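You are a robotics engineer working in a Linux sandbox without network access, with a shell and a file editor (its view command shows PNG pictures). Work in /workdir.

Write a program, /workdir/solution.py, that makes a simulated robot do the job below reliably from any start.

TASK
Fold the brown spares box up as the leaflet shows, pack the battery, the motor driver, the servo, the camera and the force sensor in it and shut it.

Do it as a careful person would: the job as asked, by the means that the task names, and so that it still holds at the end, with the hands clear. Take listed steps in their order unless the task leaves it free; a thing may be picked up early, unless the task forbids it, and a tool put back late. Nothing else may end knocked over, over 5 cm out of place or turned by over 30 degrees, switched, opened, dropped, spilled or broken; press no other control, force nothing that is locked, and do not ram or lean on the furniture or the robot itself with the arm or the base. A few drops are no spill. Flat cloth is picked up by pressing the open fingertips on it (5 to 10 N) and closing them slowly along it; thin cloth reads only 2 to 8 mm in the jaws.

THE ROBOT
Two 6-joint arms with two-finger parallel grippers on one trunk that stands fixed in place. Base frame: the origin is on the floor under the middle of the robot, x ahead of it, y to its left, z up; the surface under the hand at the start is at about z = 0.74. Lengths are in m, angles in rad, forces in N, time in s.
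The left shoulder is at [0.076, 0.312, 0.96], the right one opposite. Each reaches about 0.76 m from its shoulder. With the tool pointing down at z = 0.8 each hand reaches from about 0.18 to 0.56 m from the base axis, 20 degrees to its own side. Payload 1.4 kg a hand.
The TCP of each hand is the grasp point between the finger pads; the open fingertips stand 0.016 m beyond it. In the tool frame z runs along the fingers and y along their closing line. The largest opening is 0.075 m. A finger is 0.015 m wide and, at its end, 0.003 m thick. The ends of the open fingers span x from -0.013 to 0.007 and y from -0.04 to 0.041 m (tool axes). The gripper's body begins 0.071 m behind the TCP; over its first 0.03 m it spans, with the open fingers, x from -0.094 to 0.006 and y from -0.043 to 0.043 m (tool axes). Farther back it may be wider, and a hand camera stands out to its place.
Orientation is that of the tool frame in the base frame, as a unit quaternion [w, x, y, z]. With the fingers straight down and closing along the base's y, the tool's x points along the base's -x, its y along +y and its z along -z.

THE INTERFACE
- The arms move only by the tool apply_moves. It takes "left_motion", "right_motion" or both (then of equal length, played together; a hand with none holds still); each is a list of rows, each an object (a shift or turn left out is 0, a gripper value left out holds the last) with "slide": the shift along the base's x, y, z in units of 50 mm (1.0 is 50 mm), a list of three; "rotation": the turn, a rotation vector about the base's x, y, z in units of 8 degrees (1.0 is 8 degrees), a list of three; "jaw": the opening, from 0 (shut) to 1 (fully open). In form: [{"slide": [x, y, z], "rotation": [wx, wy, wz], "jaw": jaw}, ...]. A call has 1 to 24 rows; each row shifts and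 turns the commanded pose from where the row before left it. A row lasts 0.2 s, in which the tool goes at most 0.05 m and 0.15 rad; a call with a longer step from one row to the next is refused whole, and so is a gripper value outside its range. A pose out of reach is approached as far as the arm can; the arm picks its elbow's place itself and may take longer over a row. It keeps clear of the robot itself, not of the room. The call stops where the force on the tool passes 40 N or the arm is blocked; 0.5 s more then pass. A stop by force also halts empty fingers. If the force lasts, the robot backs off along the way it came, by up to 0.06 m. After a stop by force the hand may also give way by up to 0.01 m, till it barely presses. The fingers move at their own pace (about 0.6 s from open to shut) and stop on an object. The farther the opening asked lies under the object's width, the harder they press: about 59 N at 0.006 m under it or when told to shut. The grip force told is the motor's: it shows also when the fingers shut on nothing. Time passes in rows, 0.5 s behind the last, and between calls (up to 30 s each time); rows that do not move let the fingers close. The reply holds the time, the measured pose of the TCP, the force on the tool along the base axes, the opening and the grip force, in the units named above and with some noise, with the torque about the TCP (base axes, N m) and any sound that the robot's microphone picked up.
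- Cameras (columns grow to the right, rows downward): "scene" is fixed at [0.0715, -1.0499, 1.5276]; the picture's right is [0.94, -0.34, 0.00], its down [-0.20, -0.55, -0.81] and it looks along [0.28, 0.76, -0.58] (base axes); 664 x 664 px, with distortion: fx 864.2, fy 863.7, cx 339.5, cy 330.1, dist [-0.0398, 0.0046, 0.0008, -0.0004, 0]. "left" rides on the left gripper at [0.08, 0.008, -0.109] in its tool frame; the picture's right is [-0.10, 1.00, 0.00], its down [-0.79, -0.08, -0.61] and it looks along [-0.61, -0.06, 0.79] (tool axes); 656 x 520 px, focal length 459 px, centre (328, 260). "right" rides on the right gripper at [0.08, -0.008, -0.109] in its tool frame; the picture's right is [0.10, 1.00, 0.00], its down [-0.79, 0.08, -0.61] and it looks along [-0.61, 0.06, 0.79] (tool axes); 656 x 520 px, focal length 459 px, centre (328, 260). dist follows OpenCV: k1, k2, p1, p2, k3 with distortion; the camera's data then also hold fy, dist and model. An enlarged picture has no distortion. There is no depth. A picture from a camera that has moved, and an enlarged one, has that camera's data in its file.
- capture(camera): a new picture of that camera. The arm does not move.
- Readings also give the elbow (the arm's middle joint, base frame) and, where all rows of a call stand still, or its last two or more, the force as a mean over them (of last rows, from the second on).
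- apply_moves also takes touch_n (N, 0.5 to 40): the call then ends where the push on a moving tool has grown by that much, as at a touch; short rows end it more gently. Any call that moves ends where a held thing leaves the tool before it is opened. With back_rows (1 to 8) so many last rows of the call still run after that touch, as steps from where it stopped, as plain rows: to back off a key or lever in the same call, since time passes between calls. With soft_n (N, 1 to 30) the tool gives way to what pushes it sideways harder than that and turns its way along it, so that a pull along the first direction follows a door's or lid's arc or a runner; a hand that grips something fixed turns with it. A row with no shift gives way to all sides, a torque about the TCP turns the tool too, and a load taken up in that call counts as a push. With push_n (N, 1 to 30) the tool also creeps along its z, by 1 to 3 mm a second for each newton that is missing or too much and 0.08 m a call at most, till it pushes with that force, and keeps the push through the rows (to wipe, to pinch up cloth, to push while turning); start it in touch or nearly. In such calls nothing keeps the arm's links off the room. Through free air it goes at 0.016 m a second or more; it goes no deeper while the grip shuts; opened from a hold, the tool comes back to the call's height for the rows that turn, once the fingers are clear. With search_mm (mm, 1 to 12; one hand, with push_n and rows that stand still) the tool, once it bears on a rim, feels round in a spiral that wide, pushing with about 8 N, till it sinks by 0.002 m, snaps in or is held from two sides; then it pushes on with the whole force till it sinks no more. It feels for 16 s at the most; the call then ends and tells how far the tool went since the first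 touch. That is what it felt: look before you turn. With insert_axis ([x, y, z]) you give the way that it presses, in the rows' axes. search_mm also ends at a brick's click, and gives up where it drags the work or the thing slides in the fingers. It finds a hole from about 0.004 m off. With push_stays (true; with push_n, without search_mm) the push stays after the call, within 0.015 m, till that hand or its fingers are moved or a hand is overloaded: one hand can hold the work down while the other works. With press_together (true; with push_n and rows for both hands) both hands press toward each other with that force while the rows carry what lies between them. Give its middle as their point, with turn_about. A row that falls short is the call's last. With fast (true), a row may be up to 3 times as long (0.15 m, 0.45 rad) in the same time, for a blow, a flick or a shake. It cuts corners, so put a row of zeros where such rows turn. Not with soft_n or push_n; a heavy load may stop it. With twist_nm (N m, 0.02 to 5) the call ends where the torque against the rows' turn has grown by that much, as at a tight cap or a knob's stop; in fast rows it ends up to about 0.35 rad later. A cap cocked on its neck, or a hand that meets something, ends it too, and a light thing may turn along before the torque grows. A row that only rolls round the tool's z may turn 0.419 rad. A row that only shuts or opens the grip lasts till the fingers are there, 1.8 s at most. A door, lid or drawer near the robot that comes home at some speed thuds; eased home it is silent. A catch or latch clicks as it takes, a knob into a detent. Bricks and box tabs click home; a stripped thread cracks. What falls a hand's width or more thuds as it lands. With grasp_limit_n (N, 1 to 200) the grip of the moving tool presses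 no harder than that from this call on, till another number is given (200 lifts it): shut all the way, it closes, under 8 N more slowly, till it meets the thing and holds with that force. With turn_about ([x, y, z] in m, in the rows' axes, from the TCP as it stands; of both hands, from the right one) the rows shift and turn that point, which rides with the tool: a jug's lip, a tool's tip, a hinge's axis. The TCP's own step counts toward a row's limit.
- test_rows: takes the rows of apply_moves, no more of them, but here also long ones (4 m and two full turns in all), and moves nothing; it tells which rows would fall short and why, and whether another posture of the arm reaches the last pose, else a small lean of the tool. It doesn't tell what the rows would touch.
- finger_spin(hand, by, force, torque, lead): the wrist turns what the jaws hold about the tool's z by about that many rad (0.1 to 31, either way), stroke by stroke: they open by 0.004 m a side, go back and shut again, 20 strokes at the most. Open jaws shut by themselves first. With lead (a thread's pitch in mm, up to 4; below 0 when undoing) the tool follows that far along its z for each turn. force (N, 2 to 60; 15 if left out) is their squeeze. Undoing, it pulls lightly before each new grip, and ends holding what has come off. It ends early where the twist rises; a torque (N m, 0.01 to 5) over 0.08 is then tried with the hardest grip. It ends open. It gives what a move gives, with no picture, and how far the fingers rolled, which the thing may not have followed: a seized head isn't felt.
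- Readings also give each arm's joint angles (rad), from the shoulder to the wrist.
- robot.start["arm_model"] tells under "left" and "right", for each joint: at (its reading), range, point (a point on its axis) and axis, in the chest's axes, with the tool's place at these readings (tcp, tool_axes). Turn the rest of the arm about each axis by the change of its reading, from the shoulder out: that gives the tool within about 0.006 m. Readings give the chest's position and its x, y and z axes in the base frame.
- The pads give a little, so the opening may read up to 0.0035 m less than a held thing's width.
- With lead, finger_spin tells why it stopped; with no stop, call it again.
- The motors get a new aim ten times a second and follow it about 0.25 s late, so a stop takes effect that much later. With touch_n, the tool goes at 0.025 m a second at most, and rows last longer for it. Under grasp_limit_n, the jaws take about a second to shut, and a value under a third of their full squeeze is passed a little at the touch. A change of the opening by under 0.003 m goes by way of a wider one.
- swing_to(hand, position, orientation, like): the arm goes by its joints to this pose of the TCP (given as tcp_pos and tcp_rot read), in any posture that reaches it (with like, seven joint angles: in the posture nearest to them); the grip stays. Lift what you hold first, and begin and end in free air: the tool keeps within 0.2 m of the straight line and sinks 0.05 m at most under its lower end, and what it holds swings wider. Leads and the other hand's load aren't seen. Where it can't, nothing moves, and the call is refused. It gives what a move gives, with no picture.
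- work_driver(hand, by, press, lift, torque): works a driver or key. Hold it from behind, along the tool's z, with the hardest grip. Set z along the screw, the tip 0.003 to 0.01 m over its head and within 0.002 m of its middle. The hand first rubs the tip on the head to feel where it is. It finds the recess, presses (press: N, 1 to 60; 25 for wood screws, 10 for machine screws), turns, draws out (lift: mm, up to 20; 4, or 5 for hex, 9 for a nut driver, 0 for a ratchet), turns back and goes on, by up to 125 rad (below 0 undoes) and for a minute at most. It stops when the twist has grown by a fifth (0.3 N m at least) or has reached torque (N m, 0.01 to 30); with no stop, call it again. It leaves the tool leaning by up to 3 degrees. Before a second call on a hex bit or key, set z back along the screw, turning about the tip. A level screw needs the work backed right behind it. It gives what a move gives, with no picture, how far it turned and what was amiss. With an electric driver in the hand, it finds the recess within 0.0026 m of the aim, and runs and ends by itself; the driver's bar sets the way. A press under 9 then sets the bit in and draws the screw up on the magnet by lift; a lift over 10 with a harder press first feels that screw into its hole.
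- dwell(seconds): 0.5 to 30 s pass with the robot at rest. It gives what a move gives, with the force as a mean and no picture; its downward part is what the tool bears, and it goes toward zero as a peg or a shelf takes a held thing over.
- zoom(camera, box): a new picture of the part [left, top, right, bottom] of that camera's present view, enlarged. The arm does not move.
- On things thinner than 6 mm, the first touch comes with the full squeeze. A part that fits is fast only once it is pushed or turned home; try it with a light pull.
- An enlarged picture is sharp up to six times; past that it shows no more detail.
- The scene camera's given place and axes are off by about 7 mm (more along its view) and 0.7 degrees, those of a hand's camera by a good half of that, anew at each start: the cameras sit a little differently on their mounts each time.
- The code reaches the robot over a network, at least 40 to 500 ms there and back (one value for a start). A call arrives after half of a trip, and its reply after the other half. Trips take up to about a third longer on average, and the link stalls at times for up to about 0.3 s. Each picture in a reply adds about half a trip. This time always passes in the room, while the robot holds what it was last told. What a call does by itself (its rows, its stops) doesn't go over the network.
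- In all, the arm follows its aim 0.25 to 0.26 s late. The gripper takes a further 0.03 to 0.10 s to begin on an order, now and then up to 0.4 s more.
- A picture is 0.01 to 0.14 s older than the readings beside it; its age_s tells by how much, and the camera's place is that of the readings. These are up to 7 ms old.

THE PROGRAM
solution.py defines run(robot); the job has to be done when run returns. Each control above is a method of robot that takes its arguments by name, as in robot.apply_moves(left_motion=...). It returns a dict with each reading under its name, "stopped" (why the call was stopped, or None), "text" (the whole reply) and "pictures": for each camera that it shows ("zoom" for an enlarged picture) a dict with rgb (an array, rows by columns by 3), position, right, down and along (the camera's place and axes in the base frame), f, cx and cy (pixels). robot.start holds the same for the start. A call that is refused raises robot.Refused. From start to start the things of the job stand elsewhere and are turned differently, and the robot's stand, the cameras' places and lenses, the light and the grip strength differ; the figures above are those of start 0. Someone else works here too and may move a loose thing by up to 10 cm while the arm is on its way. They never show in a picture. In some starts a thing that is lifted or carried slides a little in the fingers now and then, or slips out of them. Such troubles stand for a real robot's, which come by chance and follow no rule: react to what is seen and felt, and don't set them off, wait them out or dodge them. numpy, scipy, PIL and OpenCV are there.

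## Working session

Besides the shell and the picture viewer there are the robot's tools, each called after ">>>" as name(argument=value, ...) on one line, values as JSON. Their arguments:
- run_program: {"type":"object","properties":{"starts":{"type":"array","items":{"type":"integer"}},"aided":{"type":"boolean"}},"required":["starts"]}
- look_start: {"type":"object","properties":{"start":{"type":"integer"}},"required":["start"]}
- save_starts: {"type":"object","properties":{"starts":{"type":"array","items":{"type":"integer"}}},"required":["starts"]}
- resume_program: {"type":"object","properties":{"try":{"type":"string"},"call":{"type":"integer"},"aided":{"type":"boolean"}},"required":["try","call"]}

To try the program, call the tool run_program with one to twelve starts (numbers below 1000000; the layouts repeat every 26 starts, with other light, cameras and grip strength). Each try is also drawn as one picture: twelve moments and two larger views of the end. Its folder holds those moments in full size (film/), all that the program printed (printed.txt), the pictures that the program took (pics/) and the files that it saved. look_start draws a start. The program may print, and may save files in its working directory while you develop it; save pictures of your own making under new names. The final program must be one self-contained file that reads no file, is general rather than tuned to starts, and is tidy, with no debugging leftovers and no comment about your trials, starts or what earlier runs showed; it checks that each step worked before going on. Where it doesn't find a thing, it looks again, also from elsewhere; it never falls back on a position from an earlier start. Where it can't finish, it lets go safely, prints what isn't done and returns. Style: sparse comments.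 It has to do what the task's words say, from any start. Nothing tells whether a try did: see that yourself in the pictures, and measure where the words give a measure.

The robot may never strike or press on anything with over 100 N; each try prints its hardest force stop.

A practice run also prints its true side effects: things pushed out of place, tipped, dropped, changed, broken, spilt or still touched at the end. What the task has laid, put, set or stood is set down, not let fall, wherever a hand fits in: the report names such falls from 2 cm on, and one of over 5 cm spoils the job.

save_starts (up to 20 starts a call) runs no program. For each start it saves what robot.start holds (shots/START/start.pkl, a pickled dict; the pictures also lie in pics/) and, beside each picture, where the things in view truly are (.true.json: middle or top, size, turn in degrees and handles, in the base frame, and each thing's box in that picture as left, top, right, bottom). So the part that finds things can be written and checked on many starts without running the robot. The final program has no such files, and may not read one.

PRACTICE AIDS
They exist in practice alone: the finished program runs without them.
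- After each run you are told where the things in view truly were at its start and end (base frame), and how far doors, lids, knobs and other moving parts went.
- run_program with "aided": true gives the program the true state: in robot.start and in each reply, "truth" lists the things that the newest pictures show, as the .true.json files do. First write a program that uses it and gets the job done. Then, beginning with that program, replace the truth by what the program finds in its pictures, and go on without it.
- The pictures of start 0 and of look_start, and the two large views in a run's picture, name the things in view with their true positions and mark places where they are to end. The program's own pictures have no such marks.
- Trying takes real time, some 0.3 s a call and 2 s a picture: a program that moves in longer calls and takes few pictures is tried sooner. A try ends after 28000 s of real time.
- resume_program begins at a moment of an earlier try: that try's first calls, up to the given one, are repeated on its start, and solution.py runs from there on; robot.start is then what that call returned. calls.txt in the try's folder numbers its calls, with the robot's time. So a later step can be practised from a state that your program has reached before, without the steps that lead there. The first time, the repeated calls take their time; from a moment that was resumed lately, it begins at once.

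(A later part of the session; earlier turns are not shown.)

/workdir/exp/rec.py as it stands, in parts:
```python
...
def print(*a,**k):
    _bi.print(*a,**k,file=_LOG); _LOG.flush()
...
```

>>> run_program(starts=[131,136,112,114,157,162,115,117,118,132,127,139])

```text
start 131: the program ran to its end; ended at 1197 s after 527 calls; force stops 3, the hardest at 40 N; side effects: none; picture: runs/089_start131/film.png
truly, at the start (base frame, m): brown spares box middle [0.545, 0.104, 0.741], turned 17.0 degrees; battery middle [0.515, 0.478, 0.749], turned -34.0 degrees; brown spares box inside top [0.545, 0.105, 0.743], turned 17.0 degrees; motor driver middle [0.658, 0.487, 0.749], turned -159.0 degrees; servo middle [0.411, -0.229, 0.75], turned -115.0 degrees; camera middle [0.488, -0.174, 0.75], turned -130.0 degrees; force sensor middle [0.636, 0.397, 0.749], turned 128.0 degrees; brown spares box left front ear middle [0.468, -0.038, 0.741], turned to -0.0 degrees (shut 90.0, open 0.0); brown spares box left side middle [0.435, 0.069, 0.741], turned to 0.0 degrees (shut 90.0, open 0.0); brown spares box left back ear middle [0.402, 0.175, 0.741], turned to 0.0 degrees (shut 90.0, open 0.0); brown spares box lid flap middle [0.451, 0.407, 0.741], turned to 0.0 degrees (shut 90.0, open 0.0); brown spares box front wall middle [0.578, -0.002, 0.741], turned to -0.0 degrees (shut 90.0, open 0.0); brown spares box wall top middle [0.586, -0.028, 0.741], turned to -0.0 degrees (shut 90.0, open 0.0); brown spares box inner wall middle [0.594, -0.054, 0.741], turned to 0.0 degrees (shut 90.0, open 0.0); brown spares box left lid wing middle [0.379, 0.282, 0.741], turned to 0.0 degrees (shut 90.0, open 0.0); brown spares box back wall middle [0.512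, 0.21, 0.741], turned to -0.0 degrees (shut 90.0, open 0.0)
truly, at the end (base frame, m): brown spares box middle [0.41, -0.01, 0.741], turned -3.0 degrees; battery middle [0.446, 0.023, 0.752], turned -4.0 degrees; brown spares box inside top [0.41, -0.008, 0.743], turned -3.0 degrees; motor driver middle [0.408, -0.046, 0.752], turned 86.0 degrees; servo middle [0.367, 0.028, 0.753], turned 177.0 degrees; camera middle [0.459, -0.039, 0.753], turned 177.0 degrees; force sensor middle [0.365, -0.034, 0.752], turned 125.0 degrees; brown spares box wall top middle [0.405, -0.093, 0.79], turned to 78.2 degrees (shut 90.0, open 0.0); brown spares box left front ear middle [0.342, -0.09, 0.766], turned to 89.6 degrees (shut 90.0, open 0.0); brown spares box front wall middle [0.405, -0.097, 0.766], turned to 89.5 degrees (shut 90.0, open 0.0); brown spares box left back ear middle [0.35, 0.077, 0.766], turned to 89.5 degrees (shut 90.0, open 0.0); brown spares box inner wall middle [0.405, -0.09, 0.767], turned to 100.8 degrees (shut 90.0, open 0.0); brown spares box lid flap middle [0.405, -0.085, 0.773], turned to 87.8 degrees (shut 90.0, open 0.0); brown spares box back wall middle [0.415, 0.077, 0.766], turned to 87.3 degrees (shut 90.0, open 0.0); brown spares box right back ear middle [0.48, 0.069, 0.766], turned to 89.5 degrees (shut 90.0, open 0.0); brown spares box left side middle [0.318, -0.005, 0.766], turned to 89.1 degrees (shut 90.0, open 0.0)
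truly, parts that move: brown spares box left front ear turns from 90 (shut) to 0 (open) degrees: -0 at the start, -4.2 to 146.7 on the way, 89.6 at the end; brown spares box left side turns from 90 (shut) to 0 (open) degrees: 0 at the start, 0 to 136.5 on the way, 89.1 at the end; brown spares box left back ear turns from 90 (shut) to 0 (open) degrees: 0 at the start, -4.2 to 172 on the way, 89.5 at the end; brown spares box lid flap turns from 90 (shut) to 0 (open) degrees: 0 at the start, 0 to 123.5 on the way, 87.8 at the end; brown spares box front wall turns from 90 (shut) to 0 (open) degrees: -0 at the start, -0.3 to 90.9 on the way, 89.5 at the end; brown spares box wall top turns from 90 (shut) to 0 (open) degrees: -0 at the start, -0.6 to 81.5 on the way, 78.2 at the end; brown spares box inner wall turns from 90 (shut) to 0 (open) degrees: 0 at the start, -0.1 to 119.4 on the way, 100.8 at the end; brown spares box left lid wing turns from 90 (shut) to 0 (open) degrees: 0 at the start, 0 to 172 on the way, 99.9 at the end
The box is folded, packed and shut.

start 136: the program ran to its end; ended at 1020 s after 427 calls; force stops 2, the hardest at 40 N; side effects: none; picture: runs/089_start136/film.png
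truly, at the start (base frame, m): brown spares box middle [0.493, -0.056, 0.741], turned 5.0 degrees; battery middle [0.562, 0.362, 0.749], turned 32.0 degrees; brown spares box inside top [0.493, -0.054, 0.743], turned 5.0 degrees; motor driver middle [0.703, 0.38, 0.749], turned 8.0 degrees; servo middle [0.323, -0.168, 0.75], turned 46.0 degrees; camera middle [0.313, -0.285, 0.75], turned -98.0 degrees; force sensor middle [0.356, 0.337, 0.749], turned 55.0 degrees; brown spares box left lid wing middle [0.369, 0.154, 0.741], turned to 0.0 degrees (shut 90.0, open 0.0); brown spares box left side middle [0.378, -0.065, 0.741], turned to 0.0 degrees (shut 90.0, open 0.0); brown spares box left front ear middle [0.387, -0.177, 0.741], turned to -0.0 degrees (shut 90.0, open 0.0); brown spares box lid middle [0.475, 0.16, 0.741], turned to 0.0 degrees (shut 90.0, open 0.0); brown spares box left back ear middle [0.369, 0.044, 0.741], turned to 0.0 degrees (shut 90.0, open 0.0); brown spares box lid flap middle [0.466, 0.26, 0.741], turned to 0.0 degrees (shut 90.0, open 0.0); brown spares box back wall middle [0.484, 0.055, 0.741], turned to -0.0 degrees (shut 90.0, open 0.0); brown spares box front wall middle [0.502, -0.166, 0.741], turned to -0.0 degrees (shut 90.0, open 0.0); brown spares box wall top middle [0.505, -0.193, 0.741], turned to -0.0 degrees (shut 90.0, open 0.0)
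truly, at the end (base frame, m): brown spares box middle [0.401, -0.02, 0.741], turned 1.0 degrees; battery middle [0.437, 0.017, 0.752], turned 1.0 degrees; brown spares box inside top [0.401, -0.018, 0.743], turned 1.0 degrees; motor driver middle [0.402, -0.047, 0.752], turned -89.0 degrees; servo middle [0.361, 0.016, 0.753], turned 3.0 degrees; camera middle [0.451, -0.045, 0.753], turned -89.0 degrees; force sensor middle [0.354, -0.048, 0.752], turned 27.0 degrees; brown spares box left front ear middle [0.34, -0.104, 0.766], turned to 89.6 degrees (shut 90.0, open 0.0); brown spares box wall top middle [0.402, -0.103, 0.79], turned to 76.0 degrees (shut 90.0, open 0.0); brown spares box front wall middle [0.403, -0.107, 0.766], turned to 89.6 degrees (shut 90.0, open 0.0); brown spares box inner wall middle [0.402, -0.099, 0.768], turned to 102.9 degrees (shut 90.0, open 0.0); brown spares box lid flap middle [0.402, -0.095, 0.771], turned to 87.3 degrees (shut 90.0, open 0.0); brown spares box left back ear middle [0.335, 0.063, 0.766], turned to 89.6 degrees (shut 90.0, open 0.0); brown spares box back wall middle [0.4, 0.068, 0.766], turned to 87.4 degrees (shut 90.0, open 0.0); brown spares box right back ear middle [0.465, 0.064, 0.766], turned to 89.6 degrees (shut 90.0, open 0.0); brown spares box left side middle [0.31, -0.021, 0.766], turned to 89.1 degrees (shut 90.0, open 0.0)
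truly, parts that move: brown spares box left lid wing turns from 90 (shut) to 0 (open) degrees: 0 at the start, 0 to 172 on the way, 100 at the end; brown spares box left side turns from 90 (shut) to 0 (open) degrees: 0 at the start, 0 to 136.6 on the way, 89.1 at the end; brown spares box left front ear turns from 90 (shut) to 0 (open) degrees: -0 at the start, -4.3 to 147.1 on the way, 89.6 at the end; brown spares box lid turns from 90 (shut) to 0 (open) degrees: 0 at the start, -0.5 to 92.3 on the way, 92.3 at the end; brown spares box left back ear turns from 90 (shut) to 0 (open) degrees: 0 at the start, -4.3 to 172 on the way, 89.6 at the end; brown spares box lid flap turns from 90 (shut) to 0 (open) degrees: 0 at the start, 0 to 121.3 on the way, 87.3 at the end; brown spares box back wall turns from 90 (shut) to 0 (open) degrees: -0 at the start, -0.8 to 90.6 on the way, 87.4 at the end; brown spares box front wall turns from 90 (shut) to 0 (open) degrees: -0 at the start, -0.2 to 91 on the way, 89.6 at the end
The box is folded, packed and shut.

start 112: the program ran to its end; ended at 1035 s after 445 calls; force stops 2, the hardest at 40 N; side effects: none; picture: runs/089_start112/film.png
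truly, at the start (base frame, m): brown spares box middle [0.458, 0.011, 0.741], turned 12.0 degrees; battery middle [0.36, 0.413, 0.749], turned 129.0 degrees; brown spares box inside top [0.458, 0.013, 0.743], turned 12.0 degrees; motor driver middle [0.624, 0.203, 0.749], turned 121.0 degrees; servo middle [0.35, -0.261, 0.75], turned 132.0 degrees; camera middle [0.512, -0.279, 0.75], turned -151.0 degrees; force sensor middle [0.483, 0.375, 0.749], turned -61.0 degrees; brown spares box left lid wing middle [0.309, 0.204, 0.741], turned to 0.0 degrees (shut 90.0, open 0.0); brown spares box lid middle [0.413, 0.223, 0.741], turned to 0.0 degrees (shut 90.0, open 0.0); socket middle [0.54, -0.67, 0.974], turned -92.0 degrees; brown spares box left back ear middle [0.322, 0.095, 0.741], turned to 0.0 degrees (shut 90.0, open 0.0); brown spares box lid flap middle [0.393, 0.322, 0.741], turned to 0.0 degrees (shut 90.0, open 0.0); brown spares box back wall middle [0.435, 0.12, 0.741], turned to -0.0 degrees (shut 90.0, open 0.0); brown spares box right lid wing middle [0.516, 0.248, 0.741], turned to 0.0 degrees (shut 90.0, open 0.0); brown spares box left side middle [0.345, -0.013, 0.741], turned to 0.0 degrees (shut 90.0, open 0.0); brown spares box right back ear middle [0.548, 0.143, 0.741], turned to 0.0 degrees (shut 90.0, open 0.0)
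truly, at the end (base frame, m): brown spares box middle [0.365, -0.022, 0.741], turned 1.0 degrees; battery middle [0.394, 0.014, 0.752], turned -178.0 degrees; brown spares box inside top [0.365, -0.021, 0.743], turned 1.0 degrees; motor driver middle [0.371, -0.047, 0.752], turned 91.0 degrees; servo middle [0.32, 0.012, 0.753], turned 2.0 degrees; camera middle [0.418, -0.048, 0.753], turned -90.0 degrees; force sensor middle [0.318, -0.05, 0.752], turned 137.0 degrees; brown spares box wall top middle [0.367, -0.106, 0.79], turned to 78.2 degrees (shut 90.0, open 0.0); brown spares box left front ear middle [0.304, -0.107, 0.766], turned to 89.6 degrees (shut 90.0, open 0.0); brown spares box front wall middle [0.367, -0.109, 0.766], turned to 89.5 degrees (shut 90.0, open 0.0); brown spares box lid flap middle [0.367, -0.098, 0.776], turned to 88.6 degrees (shut 90.0, open 0.0); brown spares box inner wall middle [0.367, -0.102, 0.767], turned to 100.8 degrees (shut 90.0, open 0.0); brown spares box left back ear middle [0.298, 0.059, 0.766], turned to 89.5 degrees (shut 90.0, open 0.0); brown spares box back wall middle [0.362, 0.065, 0.766], turned to 87.3 degrees (shut 90.0, open 0.0); brown spares box right back ear middle [0.427, 0.063, 0.766], turned to 89.5 degrees (shut 90.0, open 0.0); socket middle [0.54, -0.67, 0.974], turned -92.0 degrees
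truly, parts that move: brown spares box left lid wing turns from 90 (shut) to 0 (open) degrees: 0 at the start, 0 to 172 on the way, 99.7 at the end; brown spares box lid turns from 90 (shut) to 0 (open) degrees: 0 at the start, -0.3 to 90.7 on the way, 90.7 at the end; brown spares box left back ear turns from 90 (shut) to 0 (open) degrees: 0 at the start, -3.8 to 172 on the way, 89.5 at the end; brown spares box lid flap turns from 90 (shut) to 0 (open) degrees: 0 at the start, 0 to 123.5 on the way, 88.6 at the end; brown spares box back wall turns from 90 (shut) to 0 (open) degrees: -0 at the start, -0.4 to 90.5 on the way, 87.3 at the end; brown spares box right lid wing turns from 90 (shut) to 0 (open) degrees: 0 at the start, 0 to 172 on the way, 99.5 at the end; brown spares box left side turns from 90 (shut) to 0 (open) degrees: 0 at the start, 0 to 136.4 on the way, 89 at the end; brown spares box right back ear turns from 90 (shut) to 0 (open) degrees: 0 at the start, -23.1 to 172 on the way, 89.5 at the end
The box is folded, packed and shut.

start 114: the program ran to its end; ended at 962 s after 440 calls; force stops 2, the hardest at 40 N; side effects: none; picture: runs/089_start114/film.png
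truly, at the start (base frame, m): brown spares box middle [0.488, -0.067, 0.741], turned -10.0 degrees; battery middle [0.377, 0.33, 0.749], turned 14.0 degrees; brown spares box inside top [0.488, -0.066, 0.743], turned -10.0 degrees; motor driver middle [0.647, 0.394, 0.749], turned -5.0 degrees; servo middle [0.356, -0.32, 0.75], turned -7.0 degrees; camera middle [0.499, -0.323, 0.75], turned -155.0 degrees; force sensor middle [0.727, 0.31, 0.749], turned 101.0 degrees; brown spares box left side middle [0.374, -0.048, 0.741], turned to 0.0 degrees (shut 90.0, open 0.0); brown spares box left front ear middle [0.355, -0.159, 0.741], turned to -0.0 degrees (shut 90.0, open 0.0); brown spares box left back ear middle [0.393, 0.061, 0.741], turned to 0.0 degrees (shut 90.0, open 0.0); brown spares box front wall middle [0.47, -0.177, 0.741], turned to -0.0 degrees (shut 90.0, open 0.0); brown spares box wall top middle [0.465, -0.204, 0.741], turned to -0.0 degrees (shut 90.0, open 0.0); brown spares box inner wall middle [0.46, -0.23, 0.741], turned to 0.0 degrees (shut 90.0, open 0.0); brown spares box back wall middle [0.507, 0.042, 0.741], turned to -0.0 degrees (shut 90.0, open 0.0); brown spares box left lid wing middle [0.421, 0.167, 0.741], turned to 0.0 degrees (shut 90.0, open 0.0); brown spares box right side middle [0.602, -0.087, 0.741], turned to 0.0 degrees (shut 90.0, open 0.0)
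truly, at the end (base frame, m): brown spares box middle [0.376, -0.019, 0.741], turned 2.0 degrees; battery middle [0.408, 0.019, 0.752], turned 2.0 degrees; brown spares box inside top [0.376, -0.018, 0.743], turned 2.0 degrees; motor driver middle [0.379, -0.049, 0.752], turned -89.0 degrees; servo middle [0.335, 0.011, 0.753], turned 4.0 degrees; camera middle [0.422, -0.045, 0.753], turned -90.0 degrees; force sensor middle [0.334, -0.043, 0.752], turned 84.0 degrees; brown spares box wall top middle [0.378, -0.103, 0.79], turned to 79.8 degrees (shut 90.0, open 0.0); brown spares box left front ear middle [0.315, -0.105, 0.766], turned to 89.6 degrees (shut 90.0, open 0.0); brown spares box front wall middle [0.378, -0.106, 0.766], turned to 89.5 degrees (shut 90.0, open 0.0); brown spares box lid flap middle [0.378, -0.095, 0.774], turned to 88.1 degrees (shut 90.0, open 0.0); brown spares box inner wall middle [0.378, -0.099, 0.767], turned to 99.2 degrees (shut 90.0, open 0.0); brown spares box left back ear middle [0.309, 0.062, 0.766], turned to 89.5 degrees (shut 90.0, open 0.0); brown spares box back wall middle [0.373, 0.068, 0.766], turned to 87.3 degrees (shut 90.0, open 0.0); brown spares box right back ear middle [0.438, 0.066, 0.766], turned to 89.5 degrees (shut 90.0, open 0.0); brown spares box left lid wing middle [0.291, -0.018, 0.773], turned to 95.5 degrees (shut 90.0, open 0.0)
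truly, parts that move: brown spares box left side turns from 90 (shut) to 0 (open) degrees: 0 at the start, 0 to 135.8 on the way, 89 at the end; brown spares box left front ear turns from 90 (shut) to 0 (open) degrees: -0 at the start, -2.7 to 146.1 on the way, 89.6 at the end; brown spares box left back ear turns from 90 (shut) to 0 (open) degrees: 0 at the start, -2.7 to 172 on the way, 89.5 at the end; brown spares box front wall turns from 90 (shut) to 0 (open) degrees: -0 at the start, -1 to 94.9 on the way, 89.5 at the end; brown spares box wall top turns from 90 (shut) to 0 (open) degrees: -0 at the start, -1.5 to 82.1 on the way, 79.8 at the end; brown spares box inner wall turns from 90 (shut) to 0 (open) degrees: 0 at the start, 0 to 121.2 on the way, 99.2 at the end; brown spares box back wall turns from 90 (shut) to 0 (open) degrees: -0 at the start, -0.5 to 90.6 on the way, 87.3 at the end; brown spares box left lid wing turns from 90 (shut) to 0 (open) degrees: 0 at the start, 0 to 166.3 on the way, 95.5 at the end
The box is folded, packed and shut.

start 157: the program ran to its end; ended at 1205 s after 534 calls; force stops 0; side effects: none; picture: runs/089_start157/film.png
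truly, at the start (base frame, m): brown spares box middle [0.545, 0.104, 0.741], turned 17.0 degrees; battery middle [0.515, 0.478, 0.749], turned -34.0 degrees; brown spares box inside top [0.545, 0.106, 0.743], turned 17.0 degrees; motor driver middle [0.658, 0.487, 0.749], turned -159.0 degrees; servo middle [0.411, -0.229, 0.75], turned -115.0 degrees; camera middle [0.488, -0.173, 0.75], turned -130.0 degrees; force sensor middle [0.635, 0.397, 0.749], turned 128.0 degrees; brown spares box lid flap middle [0.451, 0.407, 0.741], turned to 0.0 degrees (shut 90.0, open 0.0); brown spares box left lid wing middle [0.379, 0.282, 0.741], turned to 0.0 degrees (shut 90.0, open 0.0); brown spares box lid middle [0.481, 0.31, 0.741], turned to 0.0 degrees (shut 90.0, open 0.0)
truly, at the end (base frame, m): brown spares box middle [0.415, -0.009, 0.741], turned -2.0 degrees; battery middle [0.445, 0.024, 0.752], turned -1.0 degrees; brown spares box inside top [0.415, -0.008, 0.743], turned -2.0 degrees; motor driver middle [0.415, -0.041, 0.752], turned 88.0 degrees; servo middle [0.374, 0.027, 0.753], turned 178.0 degrees; camera middle [0.466, -0.036, 0.753], turned 180.0 degrees; force sensor middle [0.371, -0.035, 0.752], turned 127.0 degrees; brown spares box left front ear middle [0.35, -0.091, 0.766], turned to 89.6 degrees (shut 90.0, open 0.0); brown spares box wall top middle [0.412, -0.093, 0.79], turned to 77.5 degrees (shut 90.0, open 0.0); brown spares box front wall middle [0.412, -0.096, 0.766], turned to 89.6 degrees (shut 90.0, open 0.0); brown spares box left back ear middle [0.353, 0.076, 0.766], turned to 89.6 degrees (shut 90.0, open 0.0); brown spares box inner wall middle [0.413, -0.089, 0.767], turned to 101.5 degrees (shut 90.0, open 0.0);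 brown spares box lid flap middle [0.413, -0.084, 0.771], turned to 87.5 degrees (shut 90.0, open 0.0); brown spares box back wall middle [0.418, 0.078, 0.766], turned to 87.4 degrees (shut 90.0, open 0.0); brown spares box right back ear middle [0.482, 0.072, 0.766], turned to 89.5 degrees (shut 90.0, open 0.0); brown spares box left side middle [0.323, -0.006, 0.766], turned to 89.1 degrees (shut 90.0, open 0.0)
truly, parts that move: brown spares box lid flap turns from 90 (shut) to 0 (open) degrees: 0 at the start, 0 to 121.4 on the way, 87.5 at the end; brown spares box left lid wing turns from 90 (shut) to 0 (open) degrees: 0 at the start, 0 to 164.7 on the way, 94.6 at the end; brown spares box lid turns from 90 (shut) to 0 (open) degrees: 0 at the start, -0.3 to 92 on the way, 92 at the end; brown spares box left back ear turns from 90 (shut) to 0 (open) degrees: 0 at the start, -4 to 172 on the way, 89.6 at the end; brown spares box back wall turns from 90 (shut) to 0 (open) degrees: -0 at the start, -0.4 to 90.5 on the way, 87.4 at the end; brown spares box left side turns from 90 (shut) to 0 (open) degrees: 0 at the start, 0 to 136.5 on the way, 89.1 at the end; brown spares box right lid wing turns from 90 (shut) to 0 (open) degrees: 0 at the start, 0 to 172 on the way, 99.3 at the end; brown spares box left front ear turns from 90 (shut) to 0 (open) degrees: -0 at the start, -4.1 to 146.3 on the way, 89.6 at the end
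The box is folded, packed and shut.

start 162: the program ran to its end; ended at 1042 s after 441 calls; force stops 1, the hardest at 40 N; side effects: none; picture: runs/089_start162/film.png
truly, at the start (base frame, m): brown spares box middle [0.493, -0.056, 0.741], turned 5.0 degrees; battery middle [0.562, 0.362, 0.749], turned 32.0 degrees; brown spares box inside top [0.493, -0.054, 0.743], turned 5.0 degrees; motor driver middle [0.703, 0.38, 0.749], turned 8.0 degrees; servo middle [0.323, -0.168, 0.75], turned 46.0 degrees; camera middle [0.313, -0.285, 0.75], turned -98.0 degrees; force sensor middle [0.356, 0.337, 0.749], turned 55.0 degrees; brown spares box left side middle [0.378, -0.065, 0.741], turned to 0.0 degrees (shut 90.0, open 0.0); brown spares box left front ear middle [0.387, -0.177, 0.741], turned to -0.0 degrees (shut 90.0, open 0.0); brown spares box left back ear middle [0.369, 0.044, 0.741], turned to 0.0 degrees (shut 90.0, open 0.0); brown spares box front wall middle [0.502, -0.166, 0.741], turned to -0.0 degrees (shut 90.0, open 0.0); brown spares box wall top middle [0.505, -0.193, 0.741], turned to -0.0 degrees (shut 90.0, open 0.0); brown spares box back wall middle [0.484, 0.055, 0.741], turned to -0.0 degrees (shut 90.0, open 0.0); brown spares box inner wall middle [0.507, -0.22, 0.741], turned to 0.0 degrees (shut 90.0, open 0.0); brown spares box left lid wing middle [0.369, 0.154, 0.741], turned to 0.0 degrees (shut 90.0, open 0.0); brown spares box right side middle [0.608, -0.046, 0.741], turned to 0.0 degrees (shut 90.0, open 0.0)
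truly, at the end (base frame, m): brown spares box middle [0.391, -0.023, 0.741], turned 2.0 degrees; battery middle [0.426, 0.013, 0.752], turned 3.0 degrees; brown spares box inside top [0.39, -0.021, 0.743], turned 2.0 degrees; motor driver middle [0.393, -0.051, 0.752], turned -87.0 degrees; servo middle [0.348, 0.014, 0.753], turned 3.0 degrees; camera middle [0.441, -0.046, 0.753], turned -87.0 degrees; force sensor middle [0.345, -0.051, 0.752], turned 102.0 degrees; brown spares box wall top middle [0.394, -0.107, 0.79], turned to 77.4 degrees (shut 90.0, open 0.0); brown spares box left front ear middle [0.331, -0.109, 0.766], turned to 89.6 degrees (shut 90.0, open 0.0); brown spares box front wall middle [0.394, -0.11, 0.766], turned to 89.6 degrees (shut 90.0, open 0.0); brown spares box inner wall middle [0.394, -0.103, 0.767], turned to 101.5 degrees (shut 90.0, open 0.0); brown spares box lid flap middle [0.394, -0.098, 0.773], turned to 87.8 degrees (shut 90.0, open 0.0); brown spares box left back ear middle [0.322, 0.058, 0.766], turned to 89.5 degrees (shut 90.0, open 0.0); brown spares box back wall middle [0.387, 0.065, 0.766], turned to 87.3 degrees (shut 90.0, open 0.0); brown spares box right back ear middle [0.452, 0.063, 0.766], turned to 89.5 degrees (shut 90.0, open 0.0); brown spares box left side middle [0.299, -0.027, 0.766], turned to 89.1 degrees (shut 90.0, open 0.0)
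truly, parts that move: brown spares box left side turns from 90 (shut) to 0 (open) degrees: 0 at the start, 0 to 140.1 on the way, 89.1 at the end; brown spares box left front ear turns from 90 (shut) to 0 (open) degrees: -0 at the start, -11.5 to 147.4 on the way, 89.6 at the end; brown spares box left back ear turns from 90 (shut) to 0 (open) degrees: 0 at the start, -11.5 to 172 on the way, 89.5 at the end; brown spares box front wall turns from 90 (shut) to 0 (open) degrees: -0 at the start, -0.5 to 91.6 on the way, 89.6 at the end; brown spares box wall top turns from 90 (shut) to 0 (open) degrees: -0 at the start, -0.6 to 80.5 on the way, 77.4 at the end; brown spares box back wall turns from 90 (shut) to 0 (open) degrees: -0 at the start, -0.3 to 90.5 on the way, 87.3 at the end; brown spares box inner wall turns from 90 (shut) to 0 (open) degrees: 0 at the start, 0 to 122.1 on the way, 101.5 at the end; brown spares box left lid wing turns from 90 (shut) to 0 (open) degrees: 0 at the start, 0 to 172 on the way, 99 at the end
The box is folded, packed and shut.

start 115: the program ran to its end; ended at 970 s after 424 calls; force stops 0; side effects: none; picture: runs/089_start115/film.png
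truly, at the start (base frame, m): brown spares box middle [0.404, 0.109, 0.741], turned -8.0 degrees; battery middle [0.535, 0.482, 0.749], turned -136.0 degrees; brown spares box inside top [0.404, 0.111, 0.743], turned -8.0 degrees; motor driver middle [0.654, 0.442, 0.749], turned 128.0 degrees; servo middle [0.401, -0.208, 0.75], turned 82.0 degrees; camera middle [0.492, -0.149, 0.75], turned 75.0 degrees; force sensor middle [0.388, 0.479, 0.749], turned -84.0 degrees; brown spares box left front ear middle [0.274, 0.014, 0.741], turned to -0.0 degrees (shut 90.0, open 0.0); brown spares box wall top middle [0.384, -0.027, 0.741], turned to -0.0 degrees (shut 90.0, open 0.0); brown spares box inner wall middle [0.381, -0.054, 0.741], turned to 0.0 degrees (shut 90.0, open 0.0); brown spares box front wall middle [0.388, 0.0, 0.741], turned to -0.0 degrees (shut 90.0, open 0.0); brown spares box left side middle [0.289, 0.126, 0.741], turned to 0.0 degrees (shut 90.0, open 0.0); brown spares box right front ear middle [0.502, -0.018, 0.741], turned to -0.0 degrees (shut 90.0, open 0.0); brown spares box left lid wing middle [0.33, 0.341, 0.741], turned to 0.0 degrees (shut 90.0, open 0.0); brown spares box left back ear middle [0.305, 0.235, 0.741], turned to 0.0 degrees (shut 90.0, open 0.0); brown spares box right side middle [0.518, 0.093, 0.741], turned to 0.0 degrees (shut 90.0, open 0.0)
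truly, at the end (base frame, m): brown spares box middle [0.383, -0.014, 0.741], turned -2.0 degrees; battery middle [0.42, 0.019, 0.752], turned 178.0 degrees; brown spares box inside top [0.383, -0.012, 0.743], turned -2.0 degrees; motor driver middle [0.389, -0.041, 0.752], turned 88.0 degrees; servo middle [0.349, 0.018, 0.753], turned 179.0 degrees; camera middle [0.434, -0.042, 0.753], turned 87.0 degrees; force sensor middle [0.332, -0.039, 0.752], turned -85.0 degrees; brown spares box wall top middle [0.38, -0.097, 0.79], turned to 77.1 degrees (shut 90.0, open 0.0); brown spares box left front ear middle [0.317, -0.095, 0.766], turned to 89.6 degrees (shut 90.0, open 0.0); brown spares box front wall middle [0.38, -0.101, 0.766], turned to 89.6 degrees (shut 90.0, open 0.0); brown spares box inner wall middle [0.38, -0.094, 0.767], turned to 101.9 degrees (shut 90.0, open 0.0); brown spares box lid flap middle [0.38, -0.089, 0.771], turned to 87.5 degrees (shut 90.0, open 0.0); brown spares box left back ear middle [0.321, 0.072, 0.766], turned to 89.5 degrees (shut 90.0, open 0.0); brown spares box back wall middle [0.386, 0.074, 0.766], turned to 87.4 degrees (shut 90.0, open 0.0); brown spares box left side middle [0.291, -0.011, 0.766], turned to 89.1 degrees (shut 90.0, open 0.0); brown spares box left lid wing middle [0.299, -0.007, 0.772], turned to 99.7 degrees (shut 90.0, open 0.0)
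truly, parts that move: brown spares box left front ear turns from 90 (shut) to 0 (open) degrees: -0 at the start, -1 to 144.1 on the way, 89.6 at the end; brown spares box wall top turns from 90 (shut) to 0 (open) degrees: -0 at the start, -0.5 to 80.1 on the way, 77.1 at the end; brown spares box inner wall turns from 90 (shut) to 0 (open) degrees: 0 at the start, -0.2 to 120.5 on the way, 101.9 at the end; brown spares box front wall turns from 90 (shut) to 0 (open) degrees: -0 at the start, -0.3 to 92.1 on the way, 89.6 at the end; brown spares box left side turns from 90 (shut) to 0 (open) degrees: 0 at the start, 0 to 134.7 on the way, 89.1 at the end; brown spares box right front ear turns from 90 (shut) to 0 (open) degrees: -0 at the start, -20.4 to 147.1 on the way, 89.6 at the end; brown spares box left lid wing turns from 90 (shut) to 0 (open) degrees: 0 at the start, 0 to 172 on the way, 99.7 at the end; brown spares box left back ear turns from 90 (shut) to 0 (open) degrees: 0 at the start, -1 to 172 on the way, 89.5 at the end
The box is folded, packed and shut.

start 117: the program ran to its end; ended at 1005 s after 430 calls; force stops 1, the hardest at 40 N; side effects: none; picture: runs/089_start117/film.png
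truly, at the start (base frame, m): brown spares box middle [0.413, -0.14, 0.741], turned 3.0 degrees; battery middle [0.288, 0.355, 0.749], turned -170.0 degrees; brown spares box inside top [0.413, -0.139, 0.743], turned 3.0 degrees; motor driver middle [0.644, 0.354, 0.749], turned 126.0 degrees; servo middle [0.541, -0.391, 0.75], turned -67.0 degrees; camera middle [0.256, -0.259, 0.75], turned -63.0 degrees; force sensor middle [0.534, 0.299, 0.749], turned -142.0 degrees; brown spares box left lid wing middle [0.295, 0.073, 0.741], turned to 0.0 degrees (shut 90.0, open 0.0); brown spares box lid middle [0.401, 0.076, 0.741], turned to 0.0 degrees (shut 90.0, open 0.0); brown spares box lid flap middle [0.395, 0.176, 0.741], turned to -0.0 degrees (shut 90.0, open 0.0); brown spares box left side middle [0.297, -0.147, 0.741], turned to 0.0 degrees (shut 90.0, open 0.0); brown spares box left back ear middle [0.291, -0.037, 0.741], turned to 0.0 degrees (shut 90.0, open 0.0); brown spares box back wall middle [0.407, -0.03, 0.741], turned to -0.0 degrees (shut 90.0, open 0.0); brown spares box left front ear middle [0.304, -0.259, 0.741], turned to -0.0 degrees (shut 90.0, open 0.0); brown spares box right lid wing middle [0.506, 0.085, 0.741], turned to 0.0 degrees (shut 90.0, open 0.0); brown spares box front wall middle [0.419, -0.251, 0.741], turned to -0.0 degrees (shut 90.0, open 0.0)
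truly, at the end (base frame, m): brown spares box middle [0.366, -0.009, 0.741], turned 3.0 degrees; battery middle [0.398, 0.028, 0.752], turned -177.0 degrees; brown spares box inside top [0.366, -0.007, 0.743], turned 3.0 degrees; motor driver middle [0.376, -0.033, 0.752], turned 93.0 degrees; servo middle [0.332, 0.026, 0.753], turned 3.0 degrees; camera middle [0.418, -0.033, 0.753], turned 3.0 degrees; force sensor middle [0.318, -0.038, 0.752], turned -20.0 degrees; brown spares box wall top middle [0.37, -0.093, 0.79], turned to 74.7 degrees (shut 90.0, open 0.0); brown spares box left front ear middle [0.307, -0.096, 0.766], turned to 89.6 degrees (shut 90.0, open 0.0); brown spares box front wall middle [0.37, -0.096, 0.766], turned to 89.6 degrees (shut 90.0, open 0.0); brown spares box inner wall middle [0.37, -0.089, 0.768], turned to 104.1 degrees (shut 90.0, open 0.0); brown spares box lid flap middle [0.369, -0.084, 0.772], turned to 87.8 degrees (shut 90.0, open 0.0); brown spares box left back ear middle [0.297, 0.071, 0.766], turned to 89.6 degrees (shut 90.0, open 0.0); brown spares box back wall middle [0.361, 0.078, 0.766], turned to 87.4 degrees (shut 90.0, open 0.0); brown spares box right back ear middle [0.426, 0.077, 0.766], turned to 89.6 degrees (shut 90.0, open 0.0); brown spares box left side middle [0.274, -0.014, 0.766], turned to 89.1 degrees (shut 90.0, open 0.0)
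truly, parts that move: brown spares box left lid wing turns from 90 (shut) to 0 (open) degrees: 0 at the start, 0 to 172 on the way, 99.6 at the end; brown spares box lid turns from 90 (shut) to 0 (open) degrees: 0 at the start, -0.3 to 91.7 on the way, 91.7 at the end; brown spares box lid flap turns from 90 (shut) to 0 (open) degrees: -0 at the start, -0 to 121.1 on the way, 87.8 at the end; brown spares box left side turns from 90 (shut) to 0 (open) degrees: 0 at the start, -0.2 to 137.4 on the way, 89.1 at the end; brown spares box left back ear turns from 90 (shut) to 0 (open) degrees: 0 at the start, -5.9 to 172 on the way, 89.6 at the end; brown spares box back wall turns from 90 (shut) to 0 (open) degrees: -0 at the start, -0.6 to 90.6 on the way, 87.4 at the end; brown spares box left front ear turns from 90 (shut) to 0 (open) degrees: -0 at the start, -5.9 to 146.6 on the way, 89.6 at the end; brown spares box right lid wing turns from 90 (shut) to 0 (open) degrees: 0 at the start, 0 to 172 on the way, 99.3 at the end
The box is folded, packed and shut.

start 118: the program ran to its end; ended at 888 s after 401 calls; force stops 1, the hardest at 40 N; side effects: none; picture: runs/089_start118/film.png
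truly, at the start (base frame, m): brown spares box middle [0.439, 0.013, 0.741], turned -2.0 degrees; battery middle [0.421, 0.41, 0.749], turned -134.0 degrees; brown spares box inside top [0.439, 0.015, 0.743], turned -2.0 degrees; motor driver middle [0.683, 0.3, 0.749], turned 123.0 degrees; servo middle [0.43, -0.289, 0.75], turned 95.0 degrees; camera middle [0.329, -0.22, 0.75], turned 164.0 degrees; force sensor middle [0.512, 0.429, 0.749], turned 26.0 degrees; brown spares box left front ear middle [0.32, -0.095, 0.741], turned to -0.0 degrees (shut 90.0, open 0.0); brown spares box left lid wing middle [0.342, 0.237, 0.741], turned to 0.0 degrees (shut 90.0, open 0.0); brown spares box left back ear middle [0.328, 0.128, 0.741], turned to 0.0 degrees (shut 90.0, open 0.0); brown spares box left side middle [0.324, 0.018, 0.741], turned to 0.0 degrees (shut 90.0, open 0.0); brown spares box front wall middle [0.435, -0.097, 0.741], turned to -0.0 degrees (shut 90.0, open 0.0); brown spares box lid middle [0.448, 0.23, 0.741], turned to 0.0 degrees (shut 90.0, open 0.0); brown spares box wall top middle [0.434, -0.125, 0.741], turned to -0.0 degrees (shut 90.0, open 0.0); brown spares box inner wall middle [0.433, -0.152, 0.741], turned to 0.0 degrees (shut 90.0, open 0.0); brown spares box back wall middle [0.444, 0.124, 0.741], turned to -0.0 degrees (shut 90.0, open 0.0)
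truly, at the end (base frame, m): brown spares box middle [0.383, -0.025, 0.741], turned 0.0 degrees; battery middle [0.418, 0.01, 0.752], turned 179.0 degrees; brown spares box inside top [0.383, -0.023, 0.743], turned 0.0 degrees; motor driver middle [0.389, -0.049, 0.752], turned 90.0 degrees; servo middle [0.345, 0.008, 0.753], turned -179.0 degrees; camera middle [0.432, -0.052, 0.753], turned -91.0 degrees; force sensor middle [0.336, -0.05, 0.752], turned 28.0 degrees; brown spares box wall top middle [0.382, -0.108, 0.79], turned to 78.4 degrees (shut 90.0, open 0.0); brown spares box left front ear middle [0.319, -0.108, 0.766], turned to 89.6 degrees (shut 90.0, open 0.0); brown spares box front wall middle [0.382, -0.111, 0.766], turned to 89.5 degrees (shut 90.0, open 0.0); brown spares box lid flap middle [0.382, -0.1, 0.774], turned to 88.2 degrees (shut 90.0, open 0.0); brown spares box inner wall middle [0.382, -0.104, 0.767], turned to 100.6 degrees (shut 90.0, open 0.0); brown spares box left back ear middle [0.318, 0.059, 0.766], turned to 89.5 degrees (shut 90.0, open 0.0); brown spares box back wall middle [0.383, 0.063, 0.766], turned to 87.3 degrees (shut 90.0, open 0.0); brown spares box right back ear middle [0.448, 0.058, 0.766], turned to 89.5 degrees (shut 90.0, open 0.0); socket middle [0.59, -0.621, 0.974], turned -92.0 degrees
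truly, parts that move: brown spares box left front ear turns from 90 (shut) to 0 (open) degrees: -0 at the start, -0.4 to 147.2 on the way, 89.6 at the end; brown spares box left lid wing turns from 90 (shut) to 0 (open) degrees: 0 at the start, 0 to 170.2 on the way, 98 at the end; brown spares box left back ear turns from 90 (shut) to 0 (open) degrees: 0 at the start, -0.4 to 172 on the way, 89.5 at the end; brown spares box left side turns from 90 (shut) to 0 (open) degrees: 0 at the start, 0 to 134.3 on the way, 89 at the end; brown spares box front wall turns from 90 (shut) to 0 (open) degrees: -0 at the start, -0.4 to 93.8 on the way, 89.5 at the end; brown spares box lid turns from 90 (shut) to 0 (open) degrees: 0 at the start, -0.4 to 91.2 on the way, 91.2 at the end; brown spares box wall top turns from 90 (shut) to 0 (open) degrees: -0 at the start, -1.4 to 80.5 on the way, 78.4 at the end; brown spares box inner wall turns from 90 (shut) to 0 (open) degrees: 0 at the start, -0.1 to 121.9 on the way, 100.6 at the end
The box is folded, packed and shut.

start 132: the program ran to its end; ended at 993 s after 456 calls; force stops 1, the hardest at 40 N; side effects: none; picture: runs/089_start132/film.png
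truly, at the start (base frame, m): brown spares box middle [0.471, -0.113, 0.741], turned -18.0 degrees; brown spares box inside top [0.471, -0.112, 0.743], turned -18.0 degrees; motor driver middle [0.625, 0.242, 0.749], turned 14.0 degrees; servo middle [0.374, -0.364, 0.75], turned -76.0 degrees; camera middle [0.563, -0.426, 0.75], turned 99.0 degrees; force sensor middle [0.663, 0.368, 0.749], turned 91.0 degrees; brown spares box left front ear middle [0.326, -0.184, 0.741], turned to -0.0 degrees (shut 90.0, open 0.0); brown spares box left side middle [0.361, -0.077, 0.741], turned to 0.0 degrees (shut 90.0, open 0.0); brown spares box front wall middle [0.436, -0.219, 0.741], turned to -0.0 degrees (shut 90.0, open 0.0); brown spares box wall top middle [0.428, -0.245, 0.741], turned to -0.0 degrees (shut 90.0, open 0.0); brown spares box inner wall middle [0.419, -0.27, 0.741], turned to 0.0 degrees (shut 90.0, open 0.0); brown spares box left back ear middle [0.395, 0.027, 0.741], turned to 0.0 degrees (shut 90.0, open 0.0); brown spares box right front ear middle [0.546, -0.256, 0.741], turned to -0.0 degrees (shut 90.0, open 0.0); brown spares box back wall middle [0.505, -0.008, 0.741], turned to -0.0 degrees (shut 90.0, open 0.0); brown spares box right side middle [0.581, -0.149, 0.741], turned to 0.0 degrees (shut 90.0, open 0.0); brown spares box right back ear middle [0.615, -0.045, 0.741], turned to 0.0 degrees (shut 90.0, open 0.0)
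truly, at the end (base frame, m): brown spares box middle [0.411, -0.009, 0.741], turned 3.0 degrees; battery middle [0.444, 0.028, 0.752], turned 4.0 degrees; brown spares box inside top [0.411, -0.008, 0.743], turned 3.0 degrees; motor driver middle [0.415, -0.037, 0.752], turned -87.0 degrees; servo middle [0.363, 0.026, 0.753], turned 3.0 degrees; camera middle [0.463, -0.033, 0.753], turned -179.0 degrees; force sensor middle [0.372, -0.037, 0.752], turned 94.0 degrees; brown spares box left front ear middle [0.353, -0.096, 0.766], turned to 89.6 degrees (shut 90.0, open 0.0); brown spares box wall top middle [0.416, -0.093, 0.79], turned to 77.5 degrees (shut 90.0, open 0.0); brown spares box front wall middle [0.416, -0.096, 0.766], turned to 89.5 degrees (shut 90.0, open 0.0); brown spares box inner wall middle [0.416, -0.089, 0.767], turned to 101.4 degrees (shut 90.0, open 0.0); brown spares box lid flap middle [0.415, -0.085, 0.773], turned to 88.0 degrees (shut 90.0, open 0.0); brown spares box left back ear middle [0.342, 0.071, 0.766], turned to 89.5 degrees (shut 90.0, open 0.0); brown spares box back wall middle [0.407, 0.078, 0.766], turned to 87.3 degrees (shut 90.0, open 0.0); brown spares box right back ear middle [0.472, 0.077, 0.766], turned to 89.5 degrees (shut 90.0, open 0.0); brown spares box left side middle [0.32, -0.014, 0.766], turned to 89.0 degrees (shut 90.0, open 0.0)
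truly, parts that move: brown spares box left front ear turns from 90 (shut) to 0 (open) degrees: -0 at the start, -1.4 to 146.9 on the way, 89.6 at the end; brown spares box left side turns from 90 (shut) to 0 (open) degrees: 0 at the start, 0 to 134.9 on the way, 89 at the end; brown spares box front wall turns from 90 (shut) to 0 (open) degrees: -0 at the start, -0.3 to 91.8 on the way, 89.5 at the end; brown spares box wall top turns from 90 (shut) to 0 (open) degrees: -0 at the start, -0.7 to 81.6 on the way, 77.5 at the end; brown spares box inner wall turns from 90 (shut) to 0 (open) degrees: 0 at the start, -0.1 to 123.5 on the way, 101.4 at the end; brown spares box left back ear turns from 90 (shut) to 0 (open) degrees: 0 at the start, -1.4 to 172 on the way, 89.5 at the end; brown spares box right front ear turns from 90 (shut) to 0 (open) degrees: -0 at the start, -12.6 to 147.1 on the way, 89.6 at the end; brown spares box back wall turns from 90 (shut) to 0 (open) degrees: -0 at the start, -0.4 to 90.5 on the way, 87.3 at the end
The box is folded, packed and shut.

start 127: the program ran to its end; ended at 1016 s after 440 calls; force stops 0; side effects: none; picture: runs/089_start127/film.png
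truly, at the start (base frame, m): brown spares box middle [0.489, -0.053, 0.741], turned -5.0 degrees; battery middle [0.705, 0.239, 0.749], turned -147.0 degrees; brown spares box inside top [0.489, -0.051, 0.743], turned -5.0 degrees; motor driver middle [0.336, 0.229, 0.749], turned -151.0 degrees; servo middle [0.316, -0.078, 0.75], turned 102.0 degrees; camera middle [0.381, -0.28, 0.75], turned 143.0 degrees; force sensor middle [0.421, 0.333, 0.749], turned -55.0 degrees; brown spares box left lid wing middle [0.403, 0.175, 0.741], turned to 0.0 degrees (shut 90.0, open 0.0); brown spares box left side middle [0.374, -0.043, 0.741], turned to 0.0 degrees (shut 90.0, open 0.0); brown spares box left front ear middle [0.364, -0.155, 0.741], turned to -0.0 degrees (shut 90.0, open 0.0); brown spares box left back ear middle [0.384, 0.067, 0.741], turned to 0.0 degrees (shut 90.0, open 0.0); brown spares box lid middle [0.508, 0.163, 0.741], turned to 0.0 degrees (shut 90.0, open 0.0); brown spares box back wall middle [0.499, 0.058, 0.741], turned to -0.0 degrees (shut 90.0, open 0.0); brown spares box front wall middle [0.479, -0.163, 0.741], turned to -0.0 degrees (shut 90.0, open 0.0); brown spares box lid flap middle [0.517, 0.263, 0.741], turned to 0.0 degrees (shut 90.0, open 0.0); brown spares box wall top middle [0.477, -0.19, 0.741], turned to -0.0 degrees (shut 90.0, open 0.0)
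truly, at the end (base frame, m): brown spares box middle [0.385, -0.02, 0.741], turned -3.0 degrees; battery middle [0.419, 0.015, 0.752], turned 179.0 degrees; brown spares box inside top [0.385, -0.018, 0.743], turned -3.0 degrees; motor driver middle [0.386, -0.038, 0.752], turned 87.0 degrees; servo middle [0.347, 0.017, 0.753], turned 178.0 degrees; camera middle [0.434, -0.048, 0.753], turned 177.0 degrees; force sensor middle [0.335, -0.045, 0.752], turned 92.0 degrees; brown spares box wall top middle [0.38, -0.103, 0.79], turned to 77.6 degrees (shut 90.0, open 0.0); brown spares box left front ear middle [0.318, -0.1, 0.766], turned to 89.6 degrees (shut 90.0, open 0.0); brown spares box front wall middle [0.38, -0.106, 0.766], turned to 89.5 degrees (shut 90.0, open 0.0); brown spares box inner wall middle [0.38, -0.099, 0.767], turned to 101.4 degrees (shut 90.0, open 0.0); brown spares box lid flap middle [0.381, -0.095, 0.773], turned to 87.8 degrees (shut 90.0, open 0.0); brown spares box left back ear middle [0.324, 0.067, 0.766], turned to 89.5 degrees (shut 90.0, open 0.0); brown spares box back wall middle [0.389, 0.068, 0.766], turned to 87.4 degrees (shut 90.0, open 0.0); brown spares box right back ear middle [0.454, 0.06, 0.766], turned to 89.5 degrees (shut 90.0, open 0.0); brown spares box lid middle [0.385, -0.012, 0.791], turned to 91.7 degrees (shut 90.0, open 0.0)
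truly, parts that move: brown spares box left lid wing turns from 90 (shut) to 0 (open) degrees: 0 at the start, 0 to 171.2 on the way, 99.2 at the end; brown spares box left side turns from 90 (shut) to 0 (open) degrees: 0 at the start, -0.2 to 137.3 on the way, 89.1 at the end; brown spares box left front ear turns from 90 (shut) to 0 (open) degrees: -0 at the start, -5.6 to 147.6 on the way, 89.6 at the end; brown spares box left back ear turns from 90 (shut) to 0 (open) degrees: 0 at the start, -5.6 to 172.1 on the way, 89.5 at the end; brown spares box lid turns from 90 (shut) to 0 (open) degrees: 0 at the start, -0.3 to 91.7 on the way, 91.7 at the end; brown spares box back wall turns from 90 (shut) to 0 (open) degrees: -0 at the start, -0.5 to 90.5 on the way, 87.4 at the end; brown spares box front wall turns from 90 (shut) to 0 (open) degrees: -0 at the start, -0.2 to 93.2 on the way, 89.5 at the end; brown spares box lid flap turns from 90 (shut) to 0 (open) degrees: 0 at the start, 0 to 120.3 on the way, 87.8 at the end
The box is folded, packed and shut.

start 139: the program ran to its end; ended at 1077 s after 457 calls; force stops 0; side effects: none; picture: runs/089_start139/film.png
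truly, at the start (base frame, m): brown spares box middle [0.382, 0.043, 0.741], turned 6.0 degrees; brown spares box inside top [0.381, 0.045, 0.743], turned 6.0 degrees; motor driver middle [0.209, 0.203, 0.749], turned 73.0 degrees; servo middle [0.228, -0.105, 0.75], turned -87.0 degrees; camera middle [0.234, -0.226, 0.75], turned 179.0 degrees; force sensor middle [0.52, 0.401, 0.749], turned -164.0 degrees; brown spares box left lid wing middle [0.252, 0.25, 0.741], turned to 0.0 degrees (shut 90.0, open 0.0); brown spares box lid middle [0.357, 0.258, 0.741], turned to 0.0 degrees (shut 90.0, open 0.0); brown spares box left front ear middle [0.279, -0.081, 0.741], turned to -0.0 degrees (shut 90.0, open 0.0); brown spares box lid flap middle [0.346, 0.359, 0.741], turned to 0.0 degrees (shut 90.0, open 0.0); brown spares box left side middle [0.267, 0.03, 0.741], turned to 0.0 degrees (shut 90.0, open 0.0); brown spares box back wall middle [0.369, 0.154, 0.741], turned to -0.0 degrees (shut 90.0, open 0.0); brown spares box left back ear middle [0.254, 0.14, 0.741], turned to 0.0 degrees (shut 90.0, open 0.0); brown spares box right lid wing middle [0.462, 0.273, 0.741], turned to 0.0 degrees (shut 90.0, open 0.0); brown spares box front wall middle [0.394, -0.067, 0.741], turned to -0.0 degrees (shut 90.0, open 0.0); brown spares box wall top middle [0.397, -0.094, 0.741], turned to -0.0 degrees (shut 90.0, open 0.0)
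truly, at the end (base frame, m): brown spares box middle [0.364, -0.039, 0.741], turned -4.0 degrees; battery middle [0.402, -0.006, 0.752], turned -4.0 degrees; brown spares box inside top [0.364, -0.037, 0.743], turned -4.0 degrees; motor driver middle [0.365, -0.061, 0.752], turned -94.0 degrees; servo middle [0.325, 0.0, 0.753], turned 177.0 degrees; camera middle [0.409, -0.068, 0.753], turned 87.0 degrees; force sensor middle [0.311, -0.063, 0.752], turned 59.0 degrees; brown spares box wall top middle [0.358, -0.122, 0.79], turned to 76.7 degrees (shut 90.0, open 0.0); brown spares box left front ear middle [0.296, -0.118, 0.766], turned to 89.6 degrees (shut 90.0, open 0.0); brown spares box front wall middle [0.358, -0.125, 0.766], turned to 89.6 degrees (shut 90.0, open 0.0); brown spares box lid flap middle [0.359, -0.114, 0.773], turned to 87.9 degrees (shut 90.0, open 0.0); brown spares box inner wall middle [0.359, -0.118, 0.767], turned to 102.2 degrees (shut 90.0, open 0.0); brown spares box left back ear middle [0.305, 0.049, 0.766], turned to 89.5 degrees (shut 90.0, open 0.0); brown spares box back wall middle [0.37, 0.049, 0.766], turned to 87.3 degrees (shut 90.0, open 0.0); brown spares box lid middle [0.365, -0.032, 0.791], turned to 91.6 degrees (shut 90.0, open 0.0); brown spares box right back ear middle [0.434, 0.04, 0.766], turned to 89.5 degrees (shut 90.0, open 0.0)
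truly, parts that move: brown spares box left lid wing turns from 90 (shut) to 0 (open) degrees: 0 at the start, 0 to 171.4 on the way, 98.7 at the end; brown spares box lid turns from 90 (shut) to 0 (open) degrees: 0 at the start, -0.3 to 91.6 on the way, 91.6 at the end; brown spares box left front ear turns from 90 (shut) to 0 (open) degrees: -0 at the start, -10 to 147.2 on the way, 89.6 at the end; brown spares box lid flap turns from 90 (shut) to 0 (open) degrees: 0 at the start, 0 to 127.5 on the way, 87.9 at the end; brown spares box left side turns from 90 (shut) to 0 (open) degrees: 0 at the start, -0.1 to 139.3 on the way, 89.1 at the end; brown spares box back wall turns from 90 (shut) to 0 (open) degrees: -0 at the start, -0.3 to 90.5 on the way, 87.3 at the end; brown spares box left back ear turns from 90 (shut) to 0 (open) degrees: 0 at the start, -10 to 172 on the way, 89.5 at the end; brown spares box right lid wing turns from 90 (shut) to 0 (open) degrees: 0 at the start, 0 to 172 on the way, 98.5 at the end
The box is folded, packed and shut.
```

```bash
cd /workdir && cmp solution.py runs/089_start139/solution.py && echo same && cat > /tmp/last.py <<'E'
import glob,cv2,numpy as np
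ims=[]
for s in (131,136,112,114,157,162,115,117,118,132,127,139):
    f=sorted(glob.glob(f'/workdir/runs/089_start{s}/pics/*.png'))[-1]
    im=cv2.resize(cv2.imread(f),(394,312)); cv2.putText(im,str(s),(5,22),0,0.7,(0,255,0),2); ims.append(im)
cv2.imwrite('/workdir/v/last.png',np.vstack([np.hstack(ims[i:i+4]) for i in (0,4,8)]))
E
./py /tmp/last.py; grep -c "print(" solution.py
```

```text
same
2
```

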